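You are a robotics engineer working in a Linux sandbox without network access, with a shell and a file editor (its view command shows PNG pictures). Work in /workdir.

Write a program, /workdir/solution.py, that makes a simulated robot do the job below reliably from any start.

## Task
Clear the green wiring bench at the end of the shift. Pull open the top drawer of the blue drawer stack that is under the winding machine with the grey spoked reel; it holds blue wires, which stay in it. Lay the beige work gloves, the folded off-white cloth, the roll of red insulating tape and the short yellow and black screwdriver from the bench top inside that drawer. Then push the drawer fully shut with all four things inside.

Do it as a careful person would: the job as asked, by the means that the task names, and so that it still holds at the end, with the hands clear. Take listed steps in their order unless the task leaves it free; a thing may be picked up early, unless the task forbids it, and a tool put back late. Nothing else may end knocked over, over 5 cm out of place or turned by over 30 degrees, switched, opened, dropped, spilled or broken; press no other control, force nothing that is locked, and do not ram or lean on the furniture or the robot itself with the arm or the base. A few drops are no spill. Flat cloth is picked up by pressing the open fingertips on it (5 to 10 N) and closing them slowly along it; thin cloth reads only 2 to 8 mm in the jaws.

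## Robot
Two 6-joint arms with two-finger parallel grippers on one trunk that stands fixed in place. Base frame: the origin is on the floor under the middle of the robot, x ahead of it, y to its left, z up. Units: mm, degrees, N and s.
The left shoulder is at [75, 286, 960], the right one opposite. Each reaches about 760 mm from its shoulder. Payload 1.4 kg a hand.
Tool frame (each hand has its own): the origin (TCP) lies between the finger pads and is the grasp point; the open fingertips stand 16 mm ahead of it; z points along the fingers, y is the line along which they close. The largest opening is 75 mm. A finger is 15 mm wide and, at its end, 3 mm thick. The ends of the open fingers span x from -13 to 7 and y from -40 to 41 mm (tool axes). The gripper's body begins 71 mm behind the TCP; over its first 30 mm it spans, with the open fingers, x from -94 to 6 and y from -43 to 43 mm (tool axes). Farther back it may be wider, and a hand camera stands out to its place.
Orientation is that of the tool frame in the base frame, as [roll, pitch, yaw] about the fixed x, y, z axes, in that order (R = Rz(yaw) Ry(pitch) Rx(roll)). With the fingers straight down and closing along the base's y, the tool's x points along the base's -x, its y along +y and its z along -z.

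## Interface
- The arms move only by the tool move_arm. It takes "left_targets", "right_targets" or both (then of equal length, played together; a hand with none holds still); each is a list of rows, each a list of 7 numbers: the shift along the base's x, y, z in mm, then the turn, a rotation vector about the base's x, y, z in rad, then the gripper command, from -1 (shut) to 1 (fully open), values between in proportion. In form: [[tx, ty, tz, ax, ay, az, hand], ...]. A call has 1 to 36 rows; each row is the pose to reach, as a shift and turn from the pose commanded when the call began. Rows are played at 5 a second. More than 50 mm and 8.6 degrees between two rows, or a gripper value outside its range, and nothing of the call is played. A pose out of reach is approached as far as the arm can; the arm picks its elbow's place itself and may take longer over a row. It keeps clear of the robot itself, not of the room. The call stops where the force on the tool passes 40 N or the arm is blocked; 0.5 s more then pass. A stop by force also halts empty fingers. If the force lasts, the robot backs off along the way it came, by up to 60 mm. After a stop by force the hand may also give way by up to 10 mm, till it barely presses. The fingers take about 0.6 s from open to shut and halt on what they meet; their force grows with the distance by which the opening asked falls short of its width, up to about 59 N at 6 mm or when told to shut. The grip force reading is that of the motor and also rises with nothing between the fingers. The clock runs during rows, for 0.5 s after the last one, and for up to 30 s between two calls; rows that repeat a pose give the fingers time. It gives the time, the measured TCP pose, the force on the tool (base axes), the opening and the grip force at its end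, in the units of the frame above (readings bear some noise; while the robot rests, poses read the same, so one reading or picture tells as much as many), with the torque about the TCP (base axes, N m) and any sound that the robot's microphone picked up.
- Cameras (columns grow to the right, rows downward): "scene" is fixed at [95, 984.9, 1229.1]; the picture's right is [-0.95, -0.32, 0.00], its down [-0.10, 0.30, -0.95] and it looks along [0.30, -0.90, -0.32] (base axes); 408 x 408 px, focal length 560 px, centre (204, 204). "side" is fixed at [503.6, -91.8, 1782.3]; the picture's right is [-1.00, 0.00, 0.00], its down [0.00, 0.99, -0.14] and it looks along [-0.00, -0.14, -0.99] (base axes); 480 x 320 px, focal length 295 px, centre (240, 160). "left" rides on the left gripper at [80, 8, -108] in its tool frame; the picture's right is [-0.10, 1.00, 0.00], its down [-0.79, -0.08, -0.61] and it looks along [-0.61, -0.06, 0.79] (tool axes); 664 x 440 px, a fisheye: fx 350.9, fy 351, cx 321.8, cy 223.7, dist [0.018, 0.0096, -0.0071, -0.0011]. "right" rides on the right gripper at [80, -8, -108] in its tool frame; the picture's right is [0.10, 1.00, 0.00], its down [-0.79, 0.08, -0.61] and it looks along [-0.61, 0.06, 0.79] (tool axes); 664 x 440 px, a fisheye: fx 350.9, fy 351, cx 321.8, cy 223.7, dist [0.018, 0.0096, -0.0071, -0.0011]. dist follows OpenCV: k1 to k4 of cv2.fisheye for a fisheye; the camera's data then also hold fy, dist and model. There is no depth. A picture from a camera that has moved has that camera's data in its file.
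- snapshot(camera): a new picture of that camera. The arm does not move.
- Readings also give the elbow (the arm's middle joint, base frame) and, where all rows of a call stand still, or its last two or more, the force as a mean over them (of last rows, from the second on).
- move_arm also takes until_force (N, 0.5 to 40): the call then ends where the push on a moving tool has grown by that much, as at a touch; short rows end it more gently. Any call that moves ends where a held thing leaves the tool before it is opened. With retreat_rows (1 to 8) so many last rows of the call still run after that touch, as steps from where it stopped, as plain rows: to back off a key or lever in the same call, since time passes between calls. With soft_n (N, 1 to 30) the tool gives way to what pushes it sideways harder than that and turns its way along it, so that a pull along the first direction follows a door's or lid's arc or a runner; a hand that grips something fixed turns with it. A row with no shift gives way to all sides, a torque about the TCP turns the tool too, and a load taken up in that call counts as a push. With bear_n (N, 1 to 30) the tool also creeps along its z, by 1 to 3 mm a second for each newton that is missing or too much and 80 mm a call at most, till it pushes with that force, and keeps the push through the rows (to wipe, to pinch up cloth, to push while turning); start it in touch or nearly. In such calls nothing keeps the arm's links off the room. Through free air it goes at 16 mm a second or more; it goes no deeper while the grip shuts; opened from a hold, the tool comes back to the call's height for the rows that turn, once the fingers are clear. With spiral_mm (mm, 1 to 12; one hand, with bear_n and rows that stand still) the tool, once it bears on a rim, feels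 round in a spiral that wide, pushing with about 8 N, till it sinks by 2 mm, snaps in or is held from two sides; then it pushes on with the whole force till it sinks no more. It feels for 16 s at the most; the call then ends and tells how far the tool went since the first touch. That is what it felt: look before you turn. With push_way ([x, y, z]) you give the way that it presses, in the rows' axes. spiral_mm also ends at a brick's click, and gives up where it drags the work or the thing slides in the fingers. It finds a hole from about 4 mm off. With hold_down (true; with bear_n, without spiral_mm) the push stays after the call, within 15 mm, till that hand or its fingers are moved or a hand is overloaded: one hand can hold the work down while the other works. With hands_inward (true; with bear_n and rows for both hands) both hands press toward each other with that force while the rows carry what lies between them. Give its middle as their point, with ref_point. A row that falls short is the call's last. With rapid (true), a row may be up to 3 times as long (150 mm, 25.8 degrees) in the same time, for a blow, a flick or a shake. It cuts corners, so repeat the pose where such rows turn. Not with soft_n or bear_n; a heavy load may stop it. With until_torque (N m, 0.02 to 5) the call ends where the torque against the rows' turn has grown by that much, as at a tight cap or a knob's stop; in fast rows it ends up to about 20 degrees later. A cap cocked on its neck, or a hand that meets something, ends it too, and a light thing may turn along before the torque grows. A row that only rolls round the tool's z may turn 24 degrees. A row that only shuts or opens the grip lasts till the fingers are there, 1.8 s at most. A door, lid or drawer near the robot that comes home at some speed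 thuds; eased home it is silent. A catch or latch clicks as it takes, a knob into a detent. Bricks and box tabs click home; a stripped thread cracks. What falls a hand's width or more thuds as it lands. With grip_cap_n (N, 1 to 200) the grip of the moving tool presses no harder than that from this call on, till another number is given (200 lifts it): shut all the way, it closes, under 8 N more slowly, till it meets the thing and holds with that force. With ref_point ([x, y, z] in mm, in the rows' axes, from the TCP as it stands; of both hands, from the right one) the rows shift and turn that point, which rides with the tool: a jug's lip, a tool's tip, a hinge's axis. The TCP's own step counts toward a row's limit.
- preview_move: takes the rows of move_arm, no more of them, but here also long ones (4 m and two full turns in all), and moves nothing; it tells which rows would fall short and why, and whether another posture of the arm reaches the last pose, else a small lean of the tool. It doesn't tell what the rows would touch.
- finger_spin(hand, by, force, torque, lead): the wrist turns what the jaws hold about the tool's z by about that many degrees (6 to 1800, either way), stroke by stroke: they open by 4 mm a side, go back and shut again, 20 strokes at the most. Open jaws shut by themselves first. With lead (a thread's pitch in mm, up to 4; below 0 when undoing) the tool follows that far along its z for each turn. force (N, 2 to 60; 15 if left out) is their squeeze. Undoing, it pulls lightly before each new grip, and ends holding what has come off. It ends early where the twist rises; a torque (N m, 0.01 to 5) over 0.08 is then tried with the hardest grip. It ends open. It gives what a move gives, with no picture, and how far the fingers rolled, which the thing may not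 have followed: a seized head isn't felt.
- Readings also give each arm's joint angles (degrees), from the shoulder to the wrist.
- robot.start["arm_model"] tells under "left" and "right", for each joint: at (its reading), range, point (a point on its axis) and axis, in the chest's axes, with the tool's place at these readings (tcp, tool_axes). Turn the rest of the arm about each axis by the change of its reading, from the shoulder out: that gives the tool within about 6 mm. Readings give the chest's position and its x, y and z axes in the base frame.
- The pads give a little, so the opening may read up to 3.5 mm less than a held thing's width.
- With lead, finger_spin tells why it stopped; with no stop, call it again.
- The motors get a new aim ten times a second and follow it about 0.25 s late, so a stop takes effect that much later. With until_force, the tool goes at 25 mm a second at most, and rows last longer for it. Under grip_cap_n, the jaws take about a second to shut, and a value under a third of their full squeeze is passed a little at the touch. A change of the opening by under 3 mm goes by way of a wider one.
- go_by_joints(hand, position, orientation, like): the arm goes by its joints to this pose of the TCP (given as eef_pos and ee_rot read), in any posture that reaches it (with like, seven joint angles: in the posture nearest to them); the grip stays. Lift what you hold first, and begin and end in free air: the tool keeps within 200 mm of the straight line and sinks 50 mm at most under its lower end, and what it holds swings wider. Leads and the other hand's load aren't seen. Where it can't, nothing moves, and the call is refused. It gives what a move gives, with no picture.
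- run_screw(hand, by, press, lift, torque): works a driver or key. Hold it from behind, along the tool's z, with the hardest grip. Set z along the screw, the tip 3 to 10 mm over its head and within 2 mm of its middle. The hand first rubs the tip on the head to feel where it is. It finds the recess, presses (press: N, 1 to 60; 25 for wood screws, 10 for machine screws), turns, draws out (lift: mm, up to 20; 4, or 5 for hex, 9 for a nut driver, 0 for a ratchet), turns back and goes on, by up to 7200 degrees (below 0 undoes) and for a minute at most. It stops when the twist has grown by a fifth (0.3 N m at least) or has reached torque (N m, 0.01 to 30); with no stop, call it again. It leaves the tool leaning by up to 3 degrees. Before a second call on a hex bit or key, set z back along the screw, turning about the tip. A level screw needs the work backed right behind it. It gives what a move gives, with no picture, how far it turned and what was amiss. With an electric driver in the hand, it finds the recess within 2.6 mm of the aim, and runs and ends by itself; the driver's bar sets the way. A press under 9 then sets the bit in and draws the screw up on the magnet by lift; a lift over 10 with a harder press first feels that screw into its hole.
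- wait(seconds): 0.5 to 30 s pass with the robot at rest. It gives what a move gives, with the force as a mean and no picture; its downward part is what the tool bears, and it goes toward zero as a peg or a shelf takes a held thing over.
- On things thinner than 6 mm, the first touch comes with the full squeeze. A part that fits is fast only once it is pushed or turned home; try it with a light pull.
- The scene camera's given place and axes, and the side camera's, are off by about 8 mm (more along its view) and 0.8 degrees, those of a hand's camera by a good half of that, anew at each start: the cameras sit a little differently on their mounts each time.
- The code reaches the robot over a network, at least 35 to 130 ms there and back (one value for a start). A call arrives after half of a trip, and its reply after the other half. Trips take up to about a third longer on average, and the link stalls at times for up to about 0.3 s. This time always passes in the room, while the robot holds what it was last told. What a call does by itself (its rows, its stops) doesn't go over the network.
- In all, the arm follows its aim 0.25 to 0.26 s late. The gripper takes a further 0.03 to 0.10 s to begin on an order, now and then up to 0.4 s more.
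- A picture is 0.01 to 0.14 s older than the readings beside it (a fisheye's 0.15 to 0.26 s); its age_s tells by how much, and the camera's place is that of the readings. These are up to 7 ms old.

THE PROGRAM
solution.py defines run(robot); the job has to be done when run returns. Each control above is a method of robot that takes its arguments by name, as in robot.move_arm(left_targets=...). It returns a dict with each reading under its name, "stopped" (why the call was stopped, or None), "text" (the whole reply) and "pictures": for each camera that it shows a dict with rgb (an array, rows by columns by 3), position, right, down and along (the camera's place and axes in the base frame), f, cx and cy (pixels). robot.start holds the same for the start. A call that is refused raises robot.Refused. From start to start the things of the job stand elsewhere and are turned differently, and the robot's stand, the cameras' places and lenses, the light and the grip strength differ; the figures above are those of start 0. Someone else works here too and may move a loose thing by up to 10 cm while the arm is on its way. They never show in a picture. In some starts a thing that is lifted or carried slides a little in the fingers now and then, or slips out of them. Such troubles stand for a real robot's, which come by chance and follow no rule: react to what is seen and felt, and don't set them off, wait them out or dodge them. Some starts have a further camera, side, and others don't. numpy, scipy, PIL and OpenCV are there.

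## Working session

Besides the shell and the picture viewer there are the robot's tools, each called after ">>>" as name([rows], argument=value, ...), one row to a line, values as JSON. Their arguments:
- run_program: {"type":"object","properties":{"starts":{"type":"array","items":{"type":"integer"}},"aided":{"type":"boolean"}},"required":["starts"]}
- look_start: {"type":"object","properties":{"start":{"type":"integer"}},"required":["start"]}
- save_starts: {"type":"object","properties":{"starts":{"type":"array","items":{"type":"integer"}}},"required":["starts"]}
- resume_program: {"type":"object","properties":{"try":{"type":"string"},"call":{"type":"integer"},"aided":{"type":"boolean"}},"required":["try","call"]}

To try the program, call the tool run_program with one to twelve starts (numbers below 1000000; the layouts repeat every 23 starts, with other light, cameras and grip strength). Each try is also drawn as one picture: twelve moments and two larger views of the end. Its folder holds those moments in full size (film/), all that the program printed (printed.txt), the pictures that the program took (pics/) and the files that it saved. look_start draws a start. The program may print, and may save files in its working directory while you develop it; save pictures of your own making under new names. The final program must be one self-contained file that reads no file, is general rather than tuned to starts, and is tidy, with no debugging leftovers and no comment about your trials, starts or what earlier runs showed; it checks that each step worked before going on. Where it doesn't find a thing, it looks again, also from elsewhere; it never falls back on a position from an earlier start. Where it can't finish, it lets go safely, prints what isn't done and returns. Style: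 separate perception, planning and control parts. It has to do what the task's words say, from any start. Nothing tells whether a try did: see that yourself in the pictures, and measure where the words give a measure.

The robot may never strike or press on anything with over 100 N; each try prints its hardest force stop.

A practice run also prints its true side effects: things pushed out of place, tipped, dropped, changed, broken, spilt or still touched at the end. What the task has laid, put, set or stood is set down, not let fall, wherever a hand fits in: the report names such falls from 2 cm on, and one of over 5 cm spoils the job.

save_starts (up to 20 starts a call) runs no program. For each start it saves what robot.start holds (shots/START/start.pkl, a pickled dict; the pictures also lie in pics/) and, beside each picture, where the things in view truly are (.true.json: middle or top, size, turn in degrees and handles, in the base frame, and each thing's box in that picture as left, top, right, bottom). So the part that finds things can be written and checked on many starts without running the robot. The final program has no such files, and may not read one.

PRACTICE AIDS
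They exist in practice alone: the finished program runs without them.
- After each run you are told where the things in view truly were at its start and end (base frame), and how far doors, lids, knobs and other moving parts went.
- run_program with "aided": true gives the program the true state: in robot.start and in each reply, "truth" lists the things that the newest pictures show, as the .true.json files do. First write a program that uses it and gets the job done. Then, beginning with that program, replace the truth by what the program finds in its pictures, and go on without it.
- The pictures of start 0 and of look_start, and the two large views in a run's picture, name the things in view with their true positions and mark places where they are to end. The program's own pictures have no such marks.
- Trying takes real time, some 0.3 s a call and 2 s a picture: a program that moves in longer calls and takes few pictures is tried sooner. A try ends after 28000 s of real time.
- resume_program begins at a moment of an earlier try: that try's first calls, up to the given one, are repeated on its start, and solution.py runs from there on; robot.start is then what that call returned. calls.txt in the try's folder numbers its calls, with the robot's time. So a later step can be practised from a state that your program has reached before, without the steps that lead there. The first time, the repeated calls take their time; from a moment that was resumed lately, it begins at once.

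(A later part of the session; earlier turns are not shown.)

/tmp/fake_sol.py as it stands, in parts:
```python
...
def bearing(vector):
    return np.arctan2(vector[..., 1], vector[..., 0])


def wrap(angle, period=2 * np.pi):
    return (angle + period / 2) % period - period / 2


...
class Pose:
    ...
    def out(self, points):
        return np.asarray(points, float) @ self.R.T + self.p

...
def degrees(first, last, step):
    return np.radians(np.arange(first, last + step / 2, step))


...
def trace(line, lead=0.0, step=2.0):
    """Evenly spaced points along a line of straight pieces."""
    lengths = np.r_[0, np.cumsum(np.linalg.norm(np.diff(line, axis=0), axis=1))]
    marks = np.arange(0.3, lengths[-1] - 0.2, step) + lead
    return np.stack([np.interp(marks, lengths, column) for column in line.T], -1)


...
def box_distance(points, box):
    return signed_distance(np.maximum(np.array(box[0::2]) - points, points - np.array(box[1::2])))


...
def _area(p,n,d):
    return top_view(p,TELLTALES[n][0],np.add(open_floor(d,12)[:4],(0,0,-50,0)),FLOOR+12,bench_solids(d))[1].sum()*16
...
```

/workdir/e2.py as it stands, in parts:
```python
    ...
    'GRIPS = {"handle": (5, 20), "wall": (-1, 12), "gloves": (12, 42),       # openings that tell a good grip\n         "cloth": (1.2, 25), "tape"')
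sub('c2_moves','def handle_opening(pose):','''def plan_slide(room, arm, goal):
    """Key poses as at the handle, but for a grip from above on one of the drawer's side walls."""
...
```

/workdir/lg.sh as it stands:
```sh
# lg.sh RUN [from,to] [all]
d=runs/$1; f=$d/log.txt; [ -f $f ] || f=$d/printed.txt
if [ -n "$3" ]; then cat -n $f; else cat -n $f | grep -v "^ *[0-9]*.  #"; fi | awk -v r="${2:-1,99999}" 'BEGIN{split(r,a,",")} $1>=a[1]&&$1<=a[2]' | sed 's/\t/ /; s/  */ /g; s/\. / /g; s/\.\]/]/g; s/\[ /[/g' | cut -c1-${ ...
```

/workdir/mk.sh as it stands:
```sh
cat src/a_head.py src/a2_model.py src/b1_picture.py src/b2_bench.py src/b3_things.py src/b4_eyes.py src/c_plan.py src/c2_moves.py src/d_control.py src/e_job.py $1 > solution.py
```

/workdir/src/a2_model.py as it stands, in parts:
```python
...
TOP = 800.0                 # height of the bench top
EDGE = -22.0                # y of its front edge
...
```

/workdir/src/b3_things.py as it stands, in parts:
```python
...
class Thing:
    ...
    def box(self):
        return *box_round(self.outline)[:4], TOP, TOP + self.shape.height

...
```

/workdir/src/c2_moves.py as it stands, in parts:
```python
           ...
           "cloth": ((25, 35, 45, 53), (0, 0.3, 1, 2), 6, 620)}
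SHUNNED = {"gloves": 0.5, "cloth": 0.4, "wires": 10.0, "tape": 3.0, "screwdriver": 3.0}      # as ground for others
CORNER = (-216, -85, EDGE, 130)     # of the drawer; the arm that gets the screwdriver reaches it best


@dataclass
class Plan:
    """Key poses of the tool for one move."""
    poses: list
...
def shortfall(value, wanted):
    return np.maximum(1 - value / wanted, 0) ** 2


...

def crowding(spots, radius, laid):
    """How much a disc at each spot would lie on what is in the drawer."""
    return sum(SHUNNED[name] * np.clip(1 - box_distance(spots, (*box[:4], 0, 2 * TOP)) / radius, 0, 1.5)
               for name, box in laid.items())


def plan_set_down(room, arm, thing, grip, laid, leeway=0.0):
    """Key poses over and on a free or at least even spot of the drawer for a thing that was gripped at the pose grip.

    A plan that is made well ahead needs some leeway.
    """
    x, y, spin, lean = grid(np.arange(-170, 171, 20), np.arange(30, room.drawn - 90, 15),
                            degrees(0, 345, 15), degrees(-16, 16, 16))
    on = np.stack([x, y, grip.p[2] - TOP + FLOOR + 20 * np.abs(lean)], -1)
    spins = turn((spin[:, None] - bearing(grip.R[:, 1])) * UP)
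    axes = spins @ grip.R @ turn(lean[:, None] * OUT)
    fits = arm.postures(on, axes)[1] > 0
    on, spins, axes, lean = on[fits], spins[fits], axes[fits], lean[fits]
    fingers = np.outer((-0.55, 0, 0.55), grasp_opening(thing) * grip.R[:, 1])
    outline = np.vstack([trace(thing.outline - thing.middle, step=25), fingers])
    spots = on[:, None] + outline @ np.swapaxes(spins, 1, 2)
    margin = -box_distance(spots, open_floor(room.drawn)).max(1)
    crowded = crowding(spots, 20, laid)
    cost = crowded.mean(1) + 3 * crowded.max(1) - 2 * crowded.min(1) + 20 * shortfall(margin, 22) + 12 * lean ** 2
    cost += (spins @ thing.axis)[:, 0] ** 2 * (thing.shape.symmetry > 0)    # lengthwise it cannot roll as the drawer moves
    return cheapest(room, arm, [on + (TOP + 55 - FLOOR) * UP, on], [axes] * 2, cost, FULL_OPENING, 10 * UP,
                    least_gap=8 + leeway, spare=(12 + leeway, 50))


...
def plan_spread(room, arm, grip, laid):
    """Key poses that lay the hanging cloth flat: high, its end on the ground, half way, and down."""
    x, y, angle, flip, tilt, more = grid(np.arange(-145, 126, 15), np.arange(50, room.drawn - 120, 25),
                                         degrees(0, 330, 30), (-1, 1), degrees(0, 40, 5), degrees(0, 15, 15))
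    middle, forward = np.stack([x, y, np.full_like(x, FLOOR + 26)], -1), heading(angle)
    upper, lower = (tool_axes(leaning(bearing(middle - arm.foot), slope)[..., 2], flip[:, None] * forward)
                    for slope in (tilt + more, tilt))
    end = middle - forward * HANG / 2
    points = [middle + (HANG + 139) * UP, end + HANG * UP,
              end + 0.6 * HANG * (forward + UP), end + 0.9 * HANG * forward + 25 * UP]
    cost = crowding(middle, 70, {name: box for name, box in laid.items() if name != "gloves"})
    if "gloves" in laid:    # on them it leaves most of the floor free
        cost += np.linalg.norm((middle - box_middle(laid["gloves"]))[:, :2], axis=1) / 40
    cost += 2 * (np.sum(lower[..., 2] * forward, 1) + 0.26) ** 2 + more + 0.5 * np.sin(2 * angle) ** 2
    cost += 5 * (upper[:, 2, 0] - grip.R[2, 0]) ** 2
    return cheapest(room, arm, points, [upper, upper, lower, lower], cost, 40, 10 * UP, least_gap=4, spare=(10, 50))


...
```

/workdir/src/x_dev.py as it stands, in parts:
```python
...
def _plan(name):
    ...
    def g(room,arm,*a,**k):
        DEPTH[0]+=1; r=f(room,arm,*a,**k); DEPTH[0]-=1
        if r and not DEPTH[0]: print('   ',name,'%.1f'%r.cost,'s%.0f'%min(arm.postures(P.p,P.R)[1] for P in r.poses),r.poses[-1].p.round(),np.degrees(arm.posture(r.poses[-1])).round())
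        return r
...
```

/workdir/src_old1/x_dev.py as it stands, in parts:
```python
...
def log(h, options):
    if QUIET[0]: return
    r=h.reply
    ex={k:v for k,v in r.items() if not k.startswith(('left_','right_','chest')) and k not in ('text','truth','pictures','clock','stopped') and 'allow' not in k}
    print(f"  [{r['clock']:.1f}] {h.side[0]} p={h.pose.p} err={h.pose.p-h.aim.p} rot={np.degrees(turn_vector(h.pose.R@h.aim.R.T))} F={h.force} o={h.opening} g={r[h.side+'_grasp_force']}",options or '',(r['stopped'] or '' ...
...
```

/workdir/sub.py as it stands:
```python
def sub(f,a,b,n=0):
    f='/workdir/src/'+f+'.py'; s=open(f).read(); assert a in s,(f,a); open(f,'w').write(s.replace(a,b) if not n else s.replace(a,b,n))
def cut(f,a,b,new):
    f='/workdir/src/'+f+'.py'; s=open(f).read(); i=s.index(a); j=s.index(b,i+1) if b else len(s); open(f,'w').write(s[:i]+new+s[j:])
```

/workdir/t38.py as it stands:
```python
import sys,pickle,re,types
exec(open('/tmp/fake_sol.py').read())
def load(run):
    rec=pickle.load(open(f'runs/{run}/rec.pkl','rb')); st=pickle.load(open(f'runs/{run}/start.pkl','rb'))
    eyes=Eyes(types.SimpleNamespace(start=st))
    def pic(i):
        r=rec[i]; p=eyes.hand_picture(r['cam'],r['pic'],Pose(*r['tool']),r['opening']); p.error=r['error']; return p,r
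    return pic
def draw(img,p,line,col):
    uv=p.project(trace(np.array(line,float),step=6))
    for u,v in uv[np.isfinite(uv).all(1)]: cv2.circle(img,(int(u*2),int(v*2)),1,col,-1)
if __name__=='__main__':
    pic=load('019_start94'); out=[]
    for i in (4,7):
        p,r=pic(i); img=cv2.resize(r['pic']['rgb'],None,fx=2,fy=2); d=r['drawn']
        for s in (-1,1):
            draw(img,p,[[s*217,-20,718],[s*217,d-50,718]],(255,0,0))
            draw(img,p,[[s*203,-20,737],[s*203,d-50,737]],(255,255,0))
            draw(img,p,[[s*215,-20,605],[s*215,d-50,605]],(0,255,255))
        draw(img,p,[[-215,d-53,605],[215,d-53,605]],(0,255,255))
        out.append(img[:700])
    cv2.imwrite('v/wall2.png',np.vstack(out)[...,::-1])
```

```bash
cd /workdir; grep -H "laid gloves" runs/01[3-6]*/log.txt | sed 's/runs.//; s/.log.txt: *laid gloves//; s/  */ /g' | cut -c1-100; sh lg.sh 019_start56 1,200 all 150 | grep -A16 "grip gloves"
```

```text
013_start12 [-93. 172. -30. 120.] true [ 57.3 87. 618. ] tilt 0 [605.0, 631.0]
013_start15 [-94. 171. -62. 88.] true [ 51. 44. 624.] tilt 5 [605.0, 643.0]
013_start2 [-95. 170. -62. 88.] true [ 49. 23. 634.] tilt 11 [597.0, 670.0]
013_start23 [-93. 172. -30. 120.] true [ 50.9 50.9 635. ] tilt 20 [598.0, 673.0]
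013_start30 [-91. 174. -30. 120.] true [ 42.4 38.2 633. ] tilt 12 [596.0, 669.0]
013_start6 [-92. 173. -30. 120.] true [ 50.9 42.4 635. ] tilt 22 [598.0, 671.0]
014_start48 [-96. 169. -62. 88.] true [ 48. 25. 633.] tilt 10 [596.0, 669.0]
014_start49 [-108. 157. -30. 120.] true [ 25.5 36.8 632. ] tilt 13 [596.0, 669.0]
014_start52 [-92. 173. -30. 120.] true [ 53.7 39.6 634. ] tilt 15 [596.0, 672.0]
014_start58 [-97. 168. -30. 120.] true [ 58. 72.1 618. ] tilt 0 [605.0, 631.0]
014_start66 [-97. 168. -30. 120.] true [ 48.1 45.3 632. ] tilt 13 [596.0, 669.0]
015_start47 [-96. 169. -30. 120.] true [ 41.7 74.2 618. ] tilt 0 [605.0, 631.0]
015_start51 [-92. 173. -30. 120.] true [ 44.5 88.4 618. ] tilt 0 [605.0, 631.0]
015_start53 [-92. 173. -30. 120.] true [ 42.4 35.4 633. ] tilt 12 [596.0, 669.0]
015_start55 [ 0. 176. 116. 252.] true [ 63.6 182.4 623. ] tilt 0 [603.0, 643.0]
015_start56 [-98. 167. -30. 120.] true [ 67.9 25.5 627. ] tilt 21 [601.0, 654.0]
015_start57 [-92. 173. -30. 120.] true [ 43.8 29.7 632. ] tilt 12 [596.0, 669.0]
015_start59 [-93. 172. -30. 120.] true [ 39.6 35.4 632. ] tilt 12 [596.0, 669.0]
015_start61 [-93. 172. -62. 88.] true [ 45. 34. 637.] tilt 24 [601.0, 673.0]
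015_start64 [-94. 171. -62. 88.] true [ 48. 25. 636.] tilt 17 [599.0, 674.0]
015_start65 [-92. 173. -30. 120.] true [ 45.3 36.8 633. ] tilt 13 [596.0, 669.0]
015_start72 [-40. 132. 32. 168.] true [ 21.9 101.1 618. ] tilt 0 [605.0, 631.0]
016_start51 [-92. 173. -30. 120.] true [ 41.7 31.8 632. ] tilt 12 [596.0, 669.0]
016_start55 [-96. 169. -30. 120.] true [ 49.5 33.9 632. ] tilt 12 [596.0, 669.0]
016_start56 [-124. 32. -40. 92.] true [-77.1 -10.6 646. ] tilt 180 [603.0, 688.0]
016_start77 [-112. 153. -57. 93.] true [ 33.2 -4.9 632. ] tilt 13 [596.0, 669.0]
016_start94 [-94. 171. -62. 88.] true [ 42. 12. 632.] tilt 12 [596.0, 669.0]
016_start95 [-107. 158. -49. 101.] true [ 25.5 8.5 632. ] tilt 13 [596.0, 669.0]
 64 grip gloves 26.5
 65 #48 101s l n3 d=[0.2 1.1 24.1] p=[-260.1 9.5 872.1] F=[-0.1 -3.7 -3.8] o=26.1 g=55 
 66 #49 109s l n36 d=[277.5 -5.6 129.9] p=[14.4 5.1 1005.3] F=[-3.2 5.4 -0.5] o=26.1 g=55 
 67 #50 110s l n2 d=[23.4 -0.8 -0.2] p=[38 4.3 1005 ] F=[-3.2 5.1 -0.3] o=26.1 g=55 
 68 #51 113s l n11 d=[10.8 83.2 -53.7] p=[49.8 90.1 957.1] F=[-0.6 -1.4 -0.4] o=26.1 g=55 
 69 #52 114s l n1 d=[-2.3 -6.3 -1.7] p=[49.2 85.6 953.1] F=[-3.5 5.9 -3.8] o=26.1 g=55 
 70 #53 117s l n14 d=[1.1 -49 -160.1] p=[49.7 35.8 796.3] F=[-2.4 5.5 0.4] o=26.1 g=55 
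 71 #54 118s l n4 d=[0.3 -0.6 -24.5] p=[49 36.3 771.1] F=[-0.1 3.8 0.5] o=26.1 g=55 
 72 #55 122s l n14 d=[1.4 28.7 -90.9] p=[49.5 60.3 688 ] F=[-1.6 4.1 3.5] o=65.9 g=0 
 73 #56 124s l n6 d=[0.3 27 7.9] p=[47.6 88.2 683.8] F=[1.8 -4.1 -3.3] o=65.9 g=0 
 74 #57 126s l n8 d=[0.2 31.7 146.9] p=[51.5 115.3 835 ] F=[2.2 -4.8 -2.6] o=65.9 g=0 
 75 -- search_drawer gloves #57
 76 #58 129s l n10 d=[37.3 164.1 95.2] p=[88.9 279.6 931.8] F=[-1.1 -0.7 -0.9] o=65.9 g=0 
 77 #59 130s l n2 d=[0 0 0] p=[89.2 280.2 931.6] F=[2.9 -2.2 0.1] o=74.9 g=0 
 78 look 8 #60 l at [80 276 929] fits [173 62] d [-0.4 -0 0.4] [-11.4 -7.7 2.2] sum [3.9 5.1 1.2] [-9.4 -4.3 -3 ] drawn 365.0 366.1
 79 in drawer gloves 16576 [-32 148 -44 68] (80 -112 t0) (82 -145 t0) (83 -173 t0) (79 -205 t0) (-79 -113 t0) (-79 -143 t0) (-79 -174 t0)
 80 laid gloves [-91 174 -33 117] true [34.6 29 632 ] tilt 13 [596.0, 669.0]
```

```bash
cd /workdir; cat > t43.py <<'E'
import pickle,sys,cv2,numpy as np,re
# the pictures taken when looking for a thing in the drawer
run=sys.argv[1]; rec=pickle.load(open(f'runs/{run}/rec.pkl','rb')); L=open(f'runs/{run}/log.txt').read()
ids=[int(m[1]) for m in re.finditer(r'look (\d+) .*\n +in drawer (?!wires)',L)] if len(sys.argv)<3 else eval(sys.argv[2])
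ims=[rec[i]['pic']['rgb'] for i in ids]; ims+=[0*ims[0]]*(len(ims)%2)
cv2.imwrite('v/a.png',np.vstack([np.hstack(ims[i:i+2]) for i in range(0,len(ims),2)])[...,::-1]); print(ids)
E
python t43.py 019_start56
```

```text
[8, 12, 19, 25]
```

View /workdir/v/a.png

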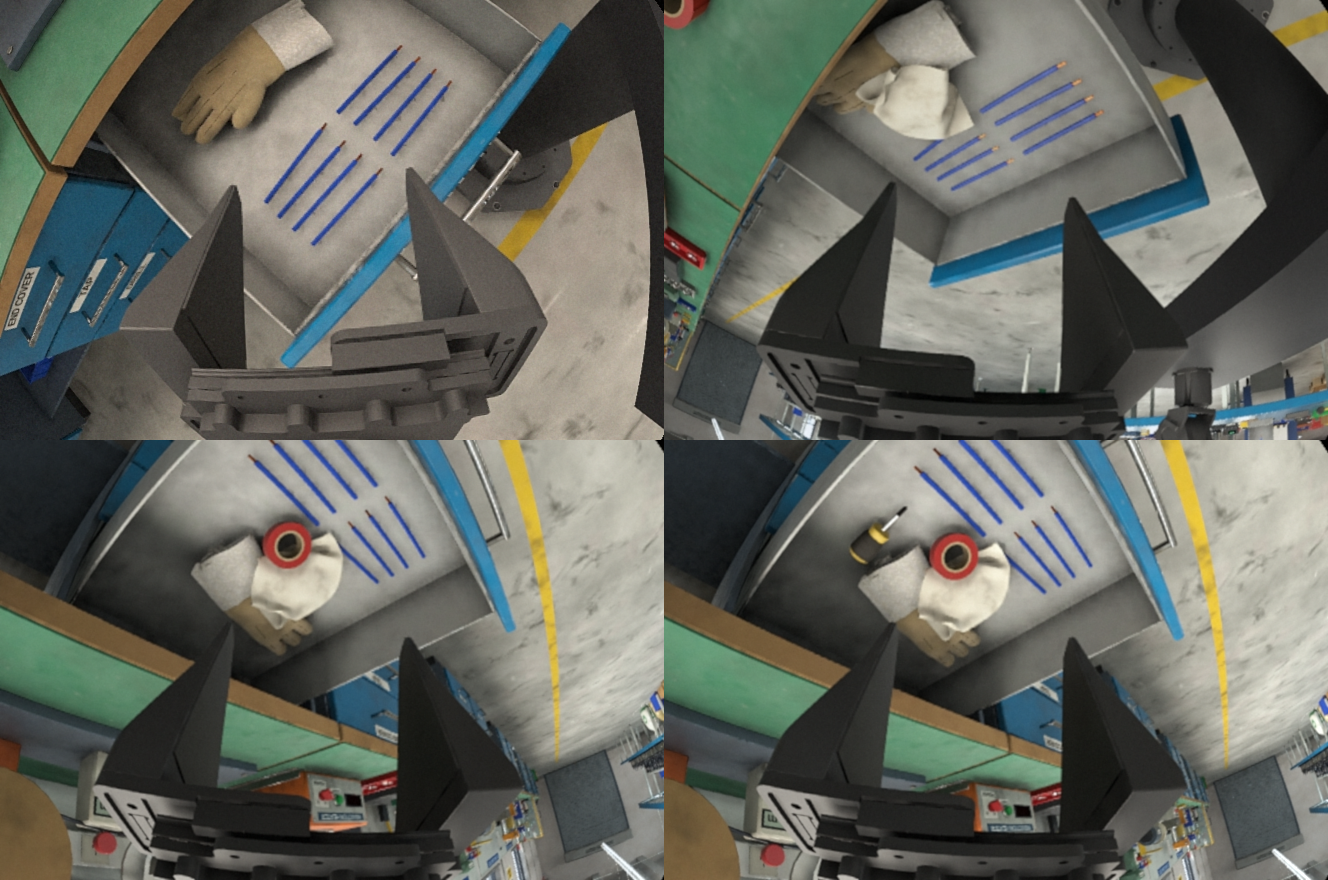

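```bash
cd /workdir; for r in 019_start56 019_start94 019_start107; do sh lg.sh $r 1,900 "" 150 | grep "plan_set_down\|laid\|plan_spread\|press.* 6[0-9][0-9]" ; done; sh lg.sh 019_start56 1,900 all 150 | grep -A34 "grip tape" | tail -24
```

```text
 80 laid gloves [-91 174 -33 117] true [34.6 29 632 ] tilt 13 [596.0, 669.0]
 104 plan_spread 3.5 s54 [28 35 656] [34 14 54 10 1 -35]
 117 laid cloth [-68 72 10 150] true [37.5 89.8 638 ] top 672.0 open 0.21
 168 plan_set_down 3.0 s45 [-10 75 622] [38 12 53 19 -20 32]
 179 press 10.6 [-3.7 77.4 667.4] aim [-10 75 645.1]
 188 laid tape [-41 21 44 106] true [-25.5 117.4 629 ] tilt 31 [604.0, 654.0]
 226 plan_set_down 3.8 s64 [-110 60 622] [35 19 66 37 -27 78]
 242 press 13.0 [-107.1 59.2 624.3] aim [-110 60 610.4]
 252 laid screwdriver [-127 -93 35 130] true [-117.4 73.5 621 ] tilt 0 [605.0, 638.0]
 283 press 7.9 [19.4 -7.8 695.2] aim [35 -22 699]
 134 laid gloves [-93 172 -30 120] true [40 30 632] tilt 12 [596.0, 669.0]
 163 plan_set_down 1.9 s171 [90 60 622] [-4 30 99 -7 2 -3]
 177 press 8.2 [92.2 54.2 642 ] aim [90 60 624.4]
 186 laid tape [59 121 29 91] true [96 57 644] tilt 19 [623.0, 665.0]
 211 plan_set_down 3.3 s55 [-90 75 627] [46 14 60 10 -10 31]
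 225 press 13.4 [-84.5 67.1 655 ] aim [-90 75 628.9]
 235 laid screwdriver [-113 -67 46 143] true [-114 80 619] tilt 78 [593.0, 646.0]
 315 plan_spread 3.0 s39 [-56 75 656] [43 16 59 7 4 37]
 328 laid cloth [-74 66 5 145] true [-8 73 645] top 700.0 open 0.14
 383 press 8.2 [6 -8.8 694.5] aim [0 -25 699]
 125 laid gloves [-92 173 -30 120] true [39 38 632] tilt 13 [596.0, 669.0]
 153 plan_set_down 1.7 s175 [50 60 622] [-14 29 99 -7 23 -38]
 165 press 11.5 [48.2 46.5 658.6] aim [50 60 638.1]
 174 laid tape [19 81 29 91] true [54 48 650] tilt 16 [630.0, 671.0]
 202 plan_set_down 3.8 s48 [-130 90 629] [51 13 53 26 -31 25]
 221 press 13.3 [-125.4 84.2 625.4] aim [-130 90 596]
 231 laid screwdriver [-153 -107 61 158] true [-136 95 621] tilt 0 [605.0, 638.0]
 282 plan_spread 3.1 s56 [-86 75 656] [42 18 60 13 4 38]
 295 laid cloth [-104 36 5 145] true [-24 60 646] top 689.0 open 0.2
 351 press 8.1 [7.4 -8 695.8] aim [0 -25 699]
 177 #133 260s r n1 d=[-0.1 0 -7 ] p=[-3.3 74.5 665.9] F=[-6.7 1.2 3.5] o=59.7 g=27 
 178 #134 260s r n1 d=[-0.1 0 -7 ] p=[-0.2 74.4 664.2] F=[-6.6 1 4.8] o=59.7 g=26 
 179 press 10.6 [-3.7 77.4 667.4] aim [-10 75 645.1]
 180 #135 261s r n1 d=[0.1 -0 7.5] p=[0.4 74.6 664.8] F=[-0.6 0.4 1.4] o=59.7 g=27 
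 181 #136 262s r n3 d=[0 0 0] p=[-0.4 74.7 664.3] F=[-2.3 0.6 1.6] o=74.5 g=0 
 182 #137 264s r n6 d=[0.6 -0.1 40.3] p=[-5 74.8 691.7] F=[4.8 -0.6 -2.8] o=74.5 g=0 
 183 #138 267s r n9 d=[1.1 -0.1 180.8] p=[-5.8 74.2 866.9] F=[0.8 -0.3 -3.1] o=74.5 g=0 
 184 -- search_drawer tape #138
 185 #139 270s r n8 d=[-156.7 153.2 46.9] p=[-157.1 224.8 923.8] F=[1.6 0.4 -0.7] o=74.5 g=0 
 186 look 19 #140 r at [-165 228 928] fits [258 45] d [-0.5 -0.4 -0.4] [-9.2 6 1.8] sum [0.1 -2.1 -1 ] [-7.9 3 3.9] drawn 364.3 366.1
 187 in drawer tape 3152 [-56 28 68 152] (-79 -143 t0) (-78 -114 t0) (-79 -174 t0) (-78 -203 t0) (80 -112 t0) (82 -145 t0) (83 -173 t0) (79 -205 t0)
 188 laid tape [-41 21 44 106] true [-25.5 117.4 629 ] tilt 31 [604.0, 654.0]
 189 == screwdriver #140 269.7
 190 plan_transfer 4.1 s198 [-485 -84 820] [-5 76 127 38 -28 -92]
 191 #141 279s r n18 d=[-282.4 -272.6 40.8] p=[-439.4 -45.2 966.3] F=[4 -1.5 1.2] o=74.5 g=0 
 192 #142 281s r n3 d=[0 0 0] p=[-439.8 -45.5 966.1] F=[1.7 0 0 ] o=57.3 g=0 
 193 look 20 #143 r at [-444 -52 967] fits [181 0] d [-0.2 -0.8 0.3] [-1.5 -7.2 4.7] sum [-1.1 -2.4 -0.5] [-4.2 -6.7 1.3] drawn 364.3 366.1
 194 sight screwdriver (-489 -88 42) e(0 -3 -3) 
 195 #144 284s r n7 d=[-43.3 -35.3 -114.6] p=[-482.8 -81.4 854.4] F=[3.2 -1.6 0.3] o=57.3 g=0 
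 196 #145 284s r n1 d=[-0.4 0.8 -2.9] p=[-483.6 -80.6 851.6] F=[-0.4 0.2 1.7] o=57.3 g=0 
 197 look 21 #146 r at [-488 -88 855] fits [111 0] d [0.7 0.3 0.1] [0.4 -1.3 -0.4] sum [-0.8 -2 -0.3] [-4.2 -7.4 3.3] drawn 364.3 366.1
 198 sight screwdriver (-475 -165 41) e(2 -4 0) 
 199 the screwdriver has moved
 200 #147 286s r n3 d=[0 0 0] p=[-484.3 -80.2 851.6] F=[-0.4 1.4 0.8] o=71.4 g=0 
```

```bash
cd /workdir; for r in 019_start56 019_start94 019_start107 016_start51 016_start55 016_start77 016_start95; do echo $r; grep -B1 "  laid" runs/$r/log.txt | grep -v "^--" | sed 's/([^)]*)//g; s/  */ /g; s/\. / /g' | paste - - | cut -c1-150; done
```

```text
019_start56
 in drawer gloves 16576 [-32 148 -44 68.] 	 laid gloves [-91 174 -33 117.] true [ 34.6 29 632 ] tilt 13 [596.0, 669.0]
 in drawer cloth 9696 [-28 124 12 164.] 	 laid cloth [-68 72 10 150.] true [ 37.5 89.8 638 ] top 672.0 open 0.21
 in drawer tape 3152 [-56 28 68 152.] 	 laid tape [-41 21 44 106.] true [-25.5 117.4 629 ] tilt 31 [604.0, 654.0]
 in drawer screwdriver 672 [-136 -96 8 84.] 	 laid screwdriver [-127 -93 35 130.] true [-117.4 73.5 621 ] tilt 0 [605.0, 638.0]
019_start94
 in drawer gloves 5440 [-24 88 -28 80.] 	 laid gloves [-93 172 -30 120.] true [ 40 30 632.] tilt 12 [596.0, 669.0]
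 in drawer tape 2928 [ 60 140 -8 80.] 	 laid tape [ 59 121 29 91.] true [ 96 57 644.] tilt 19 [623.0, 665.0]
 in drawer screwdriver 512 [-128 -92 20 92.] 	 laid screwdriver [-113 -67 46 143.] true [-114 80 619.] tilt 78 [593.0, 646.0]
 in drawer cloth 9136 [-76 164 -28 100.] 	 laid cloth [-74 66 5 145.] true [ -8 73 645.] top 700.0 open 0.14
019_start107
 in drawer gloves 7344 [-21 100 -24 88.] 	 laid gloves [-92 173 -30 120.] true [ 39 38 632.] tilt 13 [596.0, 669.0]
 in drawer tape 3392 [ 28 112 -20 68.] 	 laid tape [19 81 29 91.] true [ 54 48 650.] tilt 16 [630.0, 671.0]
 in drawer screwdriver 576 [-156 -112 36 108.] 	 laid screwdriver [-153 -107 61 158.] true [-136 95 621.] tilt 0 [605.0, 638.0]
 in drawer cloth 16928 [-88 76 -36 124.] 	 laid cloth [-104 36 5 145.] true [-24 60 646.] top 689.0 open 0.2
016_start51
 in drawer gloves 17040 [-28 152 -44 72.]	 laid gloves [-92 173 -30 120.] true [ 41.7 31.8 632 ] tilt 12 [596.0, 669.0]
 in drawer cloth 4672 [-161 168 -40 232.]	 laid cloth [-44 96 30 170.] true [ 17.7 101.1 637 ] top 688.0 open 0.2
 in drawer tape 2832 [-124 -40 60 144.]	 laid tape [-121 -59 89 151.] true [-95.5 105.4 629 ] tilt 31 [601.0, 656.0]
 in drawer screwdriver 512 [-128 -88 -20 44.]	 laid screwdriver [-134 -87 2 95.] true [-109.6 34.6 622 ] tilt 19 [600.0, 643.0]
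016_start55
 in drawer gloves 17312 [-16 162 -44 76.]	 laid gloves [-96 169 -30 120.] true [ 49.5 33.9 632 ] tilt 12 [596.0, 669.0]
 in drawer cloth 12736 [-129 177 -44 176.]	 laid cloth [-74 66 30 170.] true [ 3.5 123.7 629 ] top 662.0 open 0.22
 in drawer tape 2672 [-144 -68 68 148.]	 laid tape [-141 -79 89 151.] true [-107.5 106.1 614 ] tilt 0 [605.0, 624.0]
 in drawer screwdriver 736 [-83 -20 159 316.]	 laid screwdriver [-106 -43 195 284.] true [-65.8 249.6 624 ] tilt 20 [595.0, 653.0]
016_start77
 in drawer gloves 11216 [-40 148 -44 40.]	 laid gloves [-112 153 -57 93.] true [ 33.2 -4.9 632 ] tilt 13 [596.0, 669.0]
 in drawer cloth 17168 [-56 96 1 168.]	 laid cloth [-44 96 30 170.] true [ 16.3 105.4 617 ] top 659.0 open 0.26
 in drawer tape 2448 [-152 -76 28 180.]	 laid tape [-141 -79 44 106.] true [-112.4 65.8 614 ] tilt 0 [605.0, 624.0]
 in drawer screwdriver 608 [-160 -108 196 260.]	 laid screwdriver [-157 -92 163 255.] true [-119.5 207.2 628 ] tilt 1 [610.0, 645.0]
016_start95
 in drawer gloves 13776 [-48 136 -44 52.]	 laid gloves [-107 158 -49 101.] true [ 25.5 8.5 632 ] tilt 13 [596.0, 669.0]
 in drawer cloth 12352 [-36 116 5 160.]	 laid cloth [-50 90 36 176.] true [ 38.2 96.2 614 ] top 630.0 open 0.18
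 in drawer tape 2304 [-151 -76 25 104.]	 laid tape [-141 -79 44 106.] true [-113.1 63.6 630 ] tilt 35 [597.0, 663.0]
 in drawer screwdriver 1088 [ 84 156 80 132.]	 laid screwdriver [ 40 135 88 122.] true [135.8 97.6 621 ] tilt 4 [602.0, 641.0]
```

```bash
cd /workdir; python - <<'E'
from sub import *
sub('c2_moves','CORNER = (-216, -85, EDGE, 130)  ','CORNER = (-216, -85, EDGE, 55)   ')
sub('c2_moves','"cloth": 0.4, "wires"','"cloth": 1.5, "wires"')
E
python fake.py "[]"; (OMP_NUM_THREADS=1 python fake.py "[2,0,4,12,19,9,5]" "{}" x | sed -f f.sed > /tmp/a.txt &  OMP_NUM_THREADS=1 python fake.py "[1,3,6,20,11]" "{}" x | sed -f f.sed > /tmp/b.txt; wait); cat /tmp/a.txt /tmp/b.txt | sed 's/pull.*gl [0-9.]* s[0-9]*//; s/| dr .*| OK/OK/; s/drag[^|]*|//g'
cat > t44.py <<'E'
exec(open('t38.py').read().split("if __name__")[0])
import os
for run in sorted(os.listdir('runs')):
    if not os.path.exists(f'runs/{run}/rec.pkl') or run<'013': continue
    L=open(f'runs/{run}/log.txt').read(); pic=load(run); out=[]
    for m in re.finditer(r'look (\d+) .*\n +in drawer (gloves|cloth)',L):
        p,r=pic(int(m[1])); out.append(m[2][0]+str(_area(p,'cloth',r['drawn'])))
    print(run[4:],*out,end=' | ')
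E
python t44.py
```

```text
2 47s  | the cloth is out of reach | transfer 1.3 s66 | sd 1.0 s171 [-130 105 622.] | transfer 6.6 s37 | sd 3.2 s50 [-50 45 635.] |  now at [-420 -139 3.1] | pinch 5.2 s27 | spread 4.2 s34 [-26 100 656.] | slide 0.5 s105 | slide 0.9 s39 OK | clock 263
0 18s  | pinch 1.8 s68 | spread 2.9 s45 [-41 100 656.] |  now at [-86.6 -79.7 0 ] | transfer 4.1 s49 | sd 3.8 s35 [-130 105 622.] | transfer 13.3 s209 | sd 12.3 s36 [-50 75 628.] OK | clock 213
4 21s  | pinch 1.8 s80 | spread 2.3 s50 [ 4 100 656.] | transfer 2.7 s42 | sd 2.2 s90 [-110 105 622.] | transfer 9.1 s112 | sd 8.1 s42 [-150 60 628.] OK | clock 201
12 29s  | pinch 1.9 s50 | spread 4.7 s40 [-86 100 656.] |  now at [-134.1 -86.1 0 ] |  now at [-174.1 -86.1 0 ] | transfer 11.7 s48 | sd 8.9 s23 [-170 120 628.] | transfer 13.7 s238 | sd 13.5 s19 [-30 105 628.] OK | clock 233
19 18s  | pinch 1.8 s68 | spread 2.9 s45 [-41 100 656.] |  now at [-78.5 -73 0 ] | transfer 4.2 s44 | sd 3.8 s35 [-130 105 622.] | transfer 12.1 s179 | sd 11.7 s47 [-50 75 630.] OK | clock 214
9 15s  | pinch 2.7 s36 | spread 3.0 s50 [-56 100 656.] |  now at [-117.6 -99 0 ] | transfer 5.2 s42 | sd 4.6 s36 [-130 105 622.] | transfer 10.6 s246 | sd 10.2 s41 [-50 105 622.] OK | clock 213
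5 20s  | pinch 1.8 s81 | spread 2.3 s49 [ 4 100 656.] |  now at [ -52.9 -122.6 0 ] | transfer 2.7 s43 | sd 2.2 s90 [-110 105 622.] | transfer 7.6 s145 | sd 6.7 s45 [-150 60 625.] OK | clock 217
1 20s  | pinch 2.2 s45 | spread 2.3 s55 [-11 100 656.] |  now at [ -71.2 -100.7 0 ] | transfer 2.7 s43 | sd 2.2 s91 [-110 105 622.] | transfer 8.6 s187 | sd 8.5 s48 [ 10 90 628.] OK | clock 229
3 81s  | pinch 2.2 s90 | spread 4.4 s101 [ 73 35 656.] | transfer 6.5 s48 | sd 6.2 s54 [ 30 60 622.] | transfer 2.0 s137 | sd 1.5 s153 [-130 90 622.] OK | clock 195
6 17s  | pinch 2.7 s36 | spread 3.0 s50 [-56 100 656.] |  now at [-118 -94.6 0 ] | transfer 5.0 s44 | sd 4.6 s36 [-130 105 622.] | transfer 10.7 s171 | sd 10.3 s44 [-30 120 630.] OK | clock 219
20 23s  | pinch 3.1 s46 | spread 1.9 s95 [ 50 146 656.] |  now at [ -7.7 -98.4 0 ] | transfer 2.6 s44 | sd 2.1 s144 [-130 105 622.] | transfer 6.6 s113 | sd 6.0 s46 [-50 75 632.] OK | clock 235
11 15s  | pinch 2.8 s47 | spread 3.0 s50 [-56 100 656.] |  now at [-114.7 -76.4 0 ] | transfer 4.9 s50 | sd 4.6 s36 [-130 105 622.] | transfer 8.7 s156 | sd 8.6 s50 [-30 75 628.] OK | clock 214
start12 | start15 | start2 | start23 | start30 | start6 | start48 g528 c14496 | start49 g432 c8304 | start52 g768 c15856 | start54 c14992 | start58 g1520 c11072 | start66 g1664 c12912 | start47 g1328 c16416 | start51 g2000 c19072 | start53 g608 c8624 | start55 g3584 c15280 | start56 c11664 g8064 | start57 g704 c13200 | start59 g752 c13760 | start61 g512 c10224 | start64 g592 c12784 | start65 g736 c18272 | start72 g1872 c18672 | start77 | start51 g960 c4704 | start55 g1904 c12848 | start56 g144 c9280 | start77 g448 c17168 | start94 g928 c19344 | start95 g768 c12352 | start107 g800 c16928 | start56 g496 c9696 | start94 g528 c9136 | 
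```

```bash
cd /workdir; python - <<'E'
from sub import *
cut('c2_moves','SHUNNED = ','\n\n@dataclass','''# How much each thing in the drawer is shunned as ground for others, and from how far.
SHUNNED = {"gloves": (0.5, 10), "cloth": (1.5, 10), "wires": (10, 20), "tape": (3, 6), "screwdriver": (3, 6)}
LANE = (-130, -85, EDGE, 150)       # beside the gloves; it is kept free for the screwdriver
''')
cut('c2_moves','def crowding(','def plan_set_down','''def crowding(spots, radius, laid):
    """How much a disc at each spot would lie on what is in the drawer."""
    gaps = {name: box_distance(spots, (*box[:4], 0, 2 * TOP)) for name, box in laid.items()}
    return sum(weight * np.clip(1 - gaps[name] / (radius + distance), 0, 1.5)
               for name, (weight, distance) in SHUNNED.items() if name in laid)


''')
sub('c2_moves','crowding(spots, 20, laid)','crowding(spots, 0, laid)')
sub('c2_moves','crowding(middle, 70,','crowding(middle, 50,')
sub('c2_moves','(-0.55, 0, 0.55)','(-0.5, 0, 0.5)')
sub('c2_moves','20 * shortfall(margin, 22)','20 * shortfall(margin, 16)')
sub('c2_moves','    cost += (spins @ thing.axis)[:, 0] ** 2 *','    cost += 2 * (spins @ thing.axis)[:, 0] ** 2 *')
sub('e_job','CORNER','LANE')
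E
python fake.py "[]"; (OMP_NUM_THREADS=1 python fake.py "[2,0,4,12,19,9,5]" "{}" x | sed -f f.sed > /tmp/a.txt &  OMP_NUM_THREADS=1 python fake.py "[1,3,6,20,11]" "{}" x | sed -f f.sed > /tmp/b.txt; wait); cat /tmp/a.txt /tmp/b.txt | sed 's/pull.*gl [0-9.]* s[0-9]*//; s/| dr .*| OK/OK/; s/drag[^|]*|//g'
```

```text
2 56s  | the cloth is out of reach | transfer 2.0 s66 | sd 1.7 s197 [110 60 622.] | transfer 4.2 s36 | sd 2.0 s66 [-110 75 627.] |  now at [-420 -139 3.1] | pinch 5.2 s27 | spread 2.4 s43 [-56 75 656.] | slide 0.5 s105 | slide 0.9 s39 OK | clock 260
0 27s  | pinch 1.8 s68 | spread 2.9 s45 [-41 100 656.] |  now at [-86.6 -79.7 0 ] | transfer 8.6 s49 | sd 8.3 s34 [-30 105 622.] | transfer 3.3 s178 | sd 3.1 s35 [-110 75 628.] OK | clock 212
4 22s  | pinch 1.8 s80 | spread 2.3 s50 [ 4 100 656.] | transfer 4.4 s42 | sd 3.9 s78 [-50 75 622.] | transfer 1.9 s170 | sd 1.7 s52 [-130 105 628.] OK | clock 201
12 31s  | pinch 1.9 s50 | spread 4.7 s40 [-86 100 656.] |  now at [-134.1 -86.1 0 ] |  now at [-174.1 -86.1 0 ] | transfer 12.0 s48 | sd 7.2 s23 [-170 120 628.] | transfer 13.9 s238 | sd 13.7 s20 [-30 120 628.] OK | clock 234
19 19s  | pinch 1.8 s68 | spread 2.9 s45 [-41 100 656.] |  now at [-78.5 -73 0 ] | transfer 8.7 s44 | sd 8.3 s34 [-30 105 622.] | transfer 2.5 s163 | sd 2.1 s40 [-130 60 625.] OK | clock 215
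9 17s  | pinch 2.7 s36 | spread 3.0 s50 [-56 100 656.] |  now at [-117.6 -99 0 ] | transfer 9.7 s42 | sd 9.2 s20 [-30 75 622.] | transfer 2.9 s246 | sd 2.6 s35 [-130 75 622.] OK | clock 213
5 20s  | pinch 1.8 s81 | spread 2.3 s49 [ 4 100 656.] |  now at [ -52.9 -122.6 0 ] | transfer 4.4 s43 | sd 3.9 s78 [-50 75 622.] | transfer 1.9 s190 | sd 1.8 s75 [-130 75 622.] OK | clock 217
1 17s  | pinch 2.2 s45 | spread 2.3 s55 [-11 100 656.] |  now at [ -71.2 -100.7 0 ] | transfer 8.1 s43 | sd 7.7 s29 [ 10 75 622.] | transfer 1.2 s159 | sd 1.1 s67 [-110 120 622.] OK | clock 227
3 91s  | pinch 2.2 s90 | spread 4.4 s101 [ 73 35 656.] | transfer 6.5 s48 | sd 6.2 s54 [ 30 60 622.] | transfer 1.9 s177 | sd 1.8 s168 [-130 90 622.] OK | clock 195
6 22s  | pinch 2.7 s36 | spread 3.0 s50 [-56 100 656.] |  now at [-118 -94.6 0 ] | transfer 9.6 s44 | sd 9.2 s21 [-30 75 622.] | transfer 3.1 s175 | sd 2.3 s43 [-130 75 625.] OK | clock 217
20 23s  | pinch 3.1 s46 | spread 1.9 s95 [ 50 146 656.] |  now at [ -7.7 -98.4 0 ] | transfer 6.7 s44 | sd 6.2 s50 [ 70 75 622.] | transfer 1.1 s114 | sd 0.5 s145 [-130 90 625.] OK | clock 228
11 16s  | pinch 2.8 s47 | spread 3.0 s50 [-56 100 656.] |  now at [-114.7 -76.4 0 ] | transfer 9.5 s50 | sd 9.2 s21 [-30 75 622.] | transfer 2.2 s192 | sd 1.9 s44 [-110 120 622.] OK | clock 216
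```

```bash
cd /workdir; python - <<'E'
from sub import *
sub('c2_moves','LANE = (-130, -85, EDGE, 150)       # beside the gloves; it is kept free for the screwdriver','CORNER = (-216, -85, EDGE, 70)      # of the drawer, beside the gloves; it is kept free for the screwdriver')
sub('e_job','LANE','CORNER')
sub('c2_moves','    cost += 2 * (spins @ thing.axis)[:, 0] ** 2 * (thing.shape.symmetry > 0)    # lengthwise it cannot roll as the drawer moves','    if thing.shape.symmetry:        # laid along the runners, it cannot roll to the wires\n        cost += (spins @ thing.axis)[:, 0] ** 2 * (0.5 + 2 * crowded.max(1))')
E
python fake.py "[]"; (OMP_NUM_THREADS=1 python fake.py "[2,0,4,12,19,9,5]" "{}" x | sed -f f.sed > /tmp/a.txt &  OMP_NUM_THREADS=1 python fake.py "[1,3,6,20,11]" "{}" x | sed -f f.sed > /tmp/b.txt; wait); cat /tmp/a.txt /tmp/b.txt | sed 's/pull.*gl [0-9.]* s[0-9]*//; s/| dr .*| OK/OK/; s/drag[^|]*|//g'
```

```text
2 61s  | the cloth is out of reach | transfer 1.3 s66 | sd 1.0 s150 [-150 120 622.] | transfer 5.2 s36 | sd 3.0 s32 [-110 45 627.] |  now at [-420 -139 3.1] | pinch 5.2 s27 | spread 2.4 s43 [-56 75 656.] | slide 0.5 s105 | slide 0.9 s39 OK | clock 262
0 19s  | pinch 1.8 s68 | spread 2.9 s45 [-41 100 656.] |  now at [-86.6 -79.7 0 ] | transfer 3.1 s49 | sd 2.8 s43 [-110 105 622.] | transfer 5.3 s119 | sd 4.3 s40 [-130 60 628.] OK | clock 215
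4 23s  | pinch 1.8 s80 | spread 2.3 s50 [ 4 100 656.] | transfer 3.2 s42 | sd 2.7 s90 [-110 105 622.] | transfer 4.3 s112 | sd 3.3 s64 [-150 75 622.] OK | clock 201
12 37s  | pinch 1.9 s50 | spread 4.7 s40 [-86 100 656.] |  now at [-134.1 -86.1 0 ] |  now at [-174.1 -86.1 0 ] | transfer 11.1 s48 | sd 7.2 s23 [-170 120 628.] | transfer 16.4 s238 | sd 16.2 s24 [-90 45 628.] OK | clock 233
19 31s  | pinch 1.8 s68 | spread 2.9 s45 [-41 100 656.] |  now at [-78.5 -73 0 ] | transfer 3.2 s44 | sd 2.8 s44 [-110 105 622.] | transfer 11.8 s184 | sd 7.1 s29 [-170 45 632.] OK | clock 215
9 24s  | pinch 2.7 s36 | spread 3.0 s50 [-56 100 656.] |  now at [-117.6 -99 0 ] | transfer 5.4 s42 | sd 4.8 s63 [-130 105 622.] | transfer 14.4 s212 | sd 14.3 s31 [-10 75 628.] OK | clock 212
5 23s  | pinch 1.8 s81 | spread 2.3 s49 [ 4 100 656.] |  now at [ -52.9 -122.6 0 ] | transfer 3.1 s43 | sd 2.7 s90 [-110 105 622.] | transfer 3.2 s160 | sd 2.6 s55 [-150 75 624.] OK | clock 217
1 21s  | pinch 2.2 s45 | spread 2.3 s55 [-11 100 656.] |  now at [ -71.2 -100.7 0 ] | transfer 3.1 s43 | sd 2.7 s91 [-110 105 622.] | transfer 2.9 s159 | sd 2.8 s73 [-130 60 622.] OK | clock 227
3 103s  | pinch 2.2 s90 | spread 4.4 s101 [ 73 35 656.] | transfer 4.8 s48 | sd 4.5 s94 [-70 90 622.] | transfer 2.0 s210 | sd 1.7 s150 [-130 60 622.] OK | clock 197
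6 24s  | pinch 2.7 s36 | spread 3.0 s50 [-56 100 656.] |  now at [-118 -94.6 0 ] | transfer 5.2 s44 | sd 4.8 s63 [-130 105 622.] | transfer 15.1 s171 | sd 14.6 s27 [-10 75 630.] OK | clock 216
20 46s  | pinch 3.1 s46 | spread 1.9 s95 [ 50 146 656.] |  now at [ -7.7 -98.4 0 ] | transfer 3.1 s44 | sd 2.6 s178 [-110 105 622.] | transfer 2.1 s114 | sd 1.5 s104 [-150 75 630.] OK | clock 227
11 17s  | pinch 2.8 s47 | spread 3.0 s50 [-56 100 656.] |  now at [-114.7 -76.4 0 ] | transfer 3.4 s50 | sd 3.1 s63 [-130 105 622.] | transfer 11.6 s156 | sd 11.5 s39 [-30 90 628.] OK | clock 214
```

```bash
cd /workdir; python - <<'E'
from sub import *
sub('c2_moves','trace(thing.outline - thing.middle, step=25)','trace(thing.outline - thing.middle, step=14)')
sub('x_dev',"r.poses[-1].p.round(),np.degrees","np.r_[r.poses[-1].p.round(),round(90-abs(np.degrees(wrap(bearing(r.poses[-1].R[:,1])+np.pi/2,np.pi))))],np.degrees")
E
python fake.py "[]"; (OMP_NUM_THREADS=1 python fake.py "[2,0,4,12,19,9,5,7]" "{}" x | sed -f f.sed > /tmp/a.txt &  OMP_NUM_THREADS=1 python fake.py "[1,8,6,20,11]" "{}" x | sed -f f.sed > /tmp/b.txt; wait); cat /tmp/a.txt /tmp/b.txt | sed 's/pull.*gl [0-9.]* s[0-9]*//; s/| dr .*| OK/OK/; s/drag[^|]*|//g; s/now at[^|]*|//g'; grep "laid cloth" /tmp/fake{0,4,6,12,1,20}.txt | cut -c1-70
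```

```text
2 52s  | the cloth is out of reach | transfer 2.0 s66 | sd 1.7 s197 [110 60 622 0.] | transfer 4.1 s36 | sd 1.9 s50 [-110 75 627 15.] |   pinch 5.2 s27 | spread 2.4 s43 [-56 75 656 15.] | slide 0.5 s105 | slide 0.9 s39 OK | clock 260
0 22s  | pinch 1.8 s68 | spread 2.9 s45 [-41 100 656 5.] |   transfer 3.2 s49 | sd 2.9 s43 [-110 105 622 15.] | transfer 18.1 s209 | sd 17.1 s46 [-110 45 628 15.] OK | clock 212
4 22s  | pinch 1.8 s80 | spread 2.3 s50 [ 4 100 656 5.] | transfer 3.2 s42 | sd 2.7 s90 [-110 105 622 15.] | transfer 5.9 s186 | sd 4.3 s53 [-50 45 630 15.] OK | clock 201
12 42s  | pinch 1.9 s50 | spread 4.7 s40 [-86 100 656 5.] |     transfer 11.0 s48 | sd 7.2 s23 [-170 120 628 90.] | transfer 16.2 s238 | sd 16.0 s24 [-90 45 628 30.] OK | clock 233
19 25s  | pinch 1.8 s68 | spread 2.9 s45 [-41 100 656 5.] |   transfer 3.3 s44 | sd 2.9 s44 [-110 105 622 15.] | transfer 15.6 s191 | sd 15.0 s21 [-10 60 628 45.] OK | clock 213
9 19s  | pinch 2.7 s36 | spread 3.0 s50 [-56 100 656 8.] |   transfer 5.4 s42 | sd 4.8 s36 [-130 105 622 0.] | transfer 14.1 s212 | sd 14.0 s31 [-10 75 628 60.] OK | clock 213
5 24s  | pinch 1.8 s81 | spread 2.3 s49 [ 4 100 656 5.] |   transfer 3.2 s43 | sd 2.7 s90 [-110 105 622 15.] | transfer 5.1 s190 | sd 4.9 s36 [-50 45 628 15.] OK | clock 218
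7 22s  | pinch 1.8 s81 | spread 2.3 s49 [ 4 100 656 5.] |   transfer 3.0 s49 | sd 2.7 s90 [-110 105 622 15.] | transfer 9.1 s228 | sd 6.5 s37 [-50 60 625 75.] OK | clock 218
1 22s  | pinch 2.2 s45 | spread 2.3 s55 [-11 100 656 8.] |   transfer 3.1 s43 | sd 2.7 s64 [-110 105 622 0.] | transfer 9.1 s187 | sd 7.1 s87 [-170 60 628 75.] OK | clock 228
8 74s  | pinch 2.4 s43 | spread 3.8 s132 [ 58 35 656 71.] | transfer 4.0 s66 | sd 3.7 s35 [150 75 622 90.] | transfer 1.5 s155 | sd 1.0 s152 [-170 75 625 60.] OK | clock 220
6 27s  | pinch 2.7 s36 | spread 3.0 s50 [-56 100 656 8.] |   transfer 5.2 s44 | sd 4.8 s36 [-130 105 622 0.] | transfer 14.8 s171 | sd 14.3 s27 [-10 75 630 60.] OK | clock 217
20 32s  | pinch 3.1 s46 | spread 1.9 s95 [ 50 146 656 82.] |   transfer 3.1 s44 | sd 2.7 s178 [-110 105 622 15.] | transfer 4.5 s109 | sd 3.6 s118 [-150 60 625 30.] OK | clock 235
11 18s  | pinch 2.8 s47 | spread 3.0 s50 [-56 100 656 8.] |   transfer 4.8 s50 | sd 4.5 s36 [-130 105 622 0.] | transfer 11.8 s156 | sd 11.7 s39 [-30 90 628 45.] OK | clock 214
/tmp/fake0.txt:   laid cloth [-59.  81.  30. 170.] true [-420.7 -299.1
/tmp/fake4.txt:   laid cloth [-14. 126.  30. 170.] true [-420.7 -299.1
/tmp/fake6.txt:   laid cloth [-74.  66.  30. 170.] true [-420.  -299.8
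/tmp/fake12.txt:   laid cloth [-104.   36.   30.  170.] true [-420.  -
/tmp/fake1.txt:   laid cloth [-29. 111.  30. 170.] true [-420.7 -299.1
/tmp/fake20.txt:   laid cloth [-20. 120.  24. 164.] true [-420.7 -299.
```

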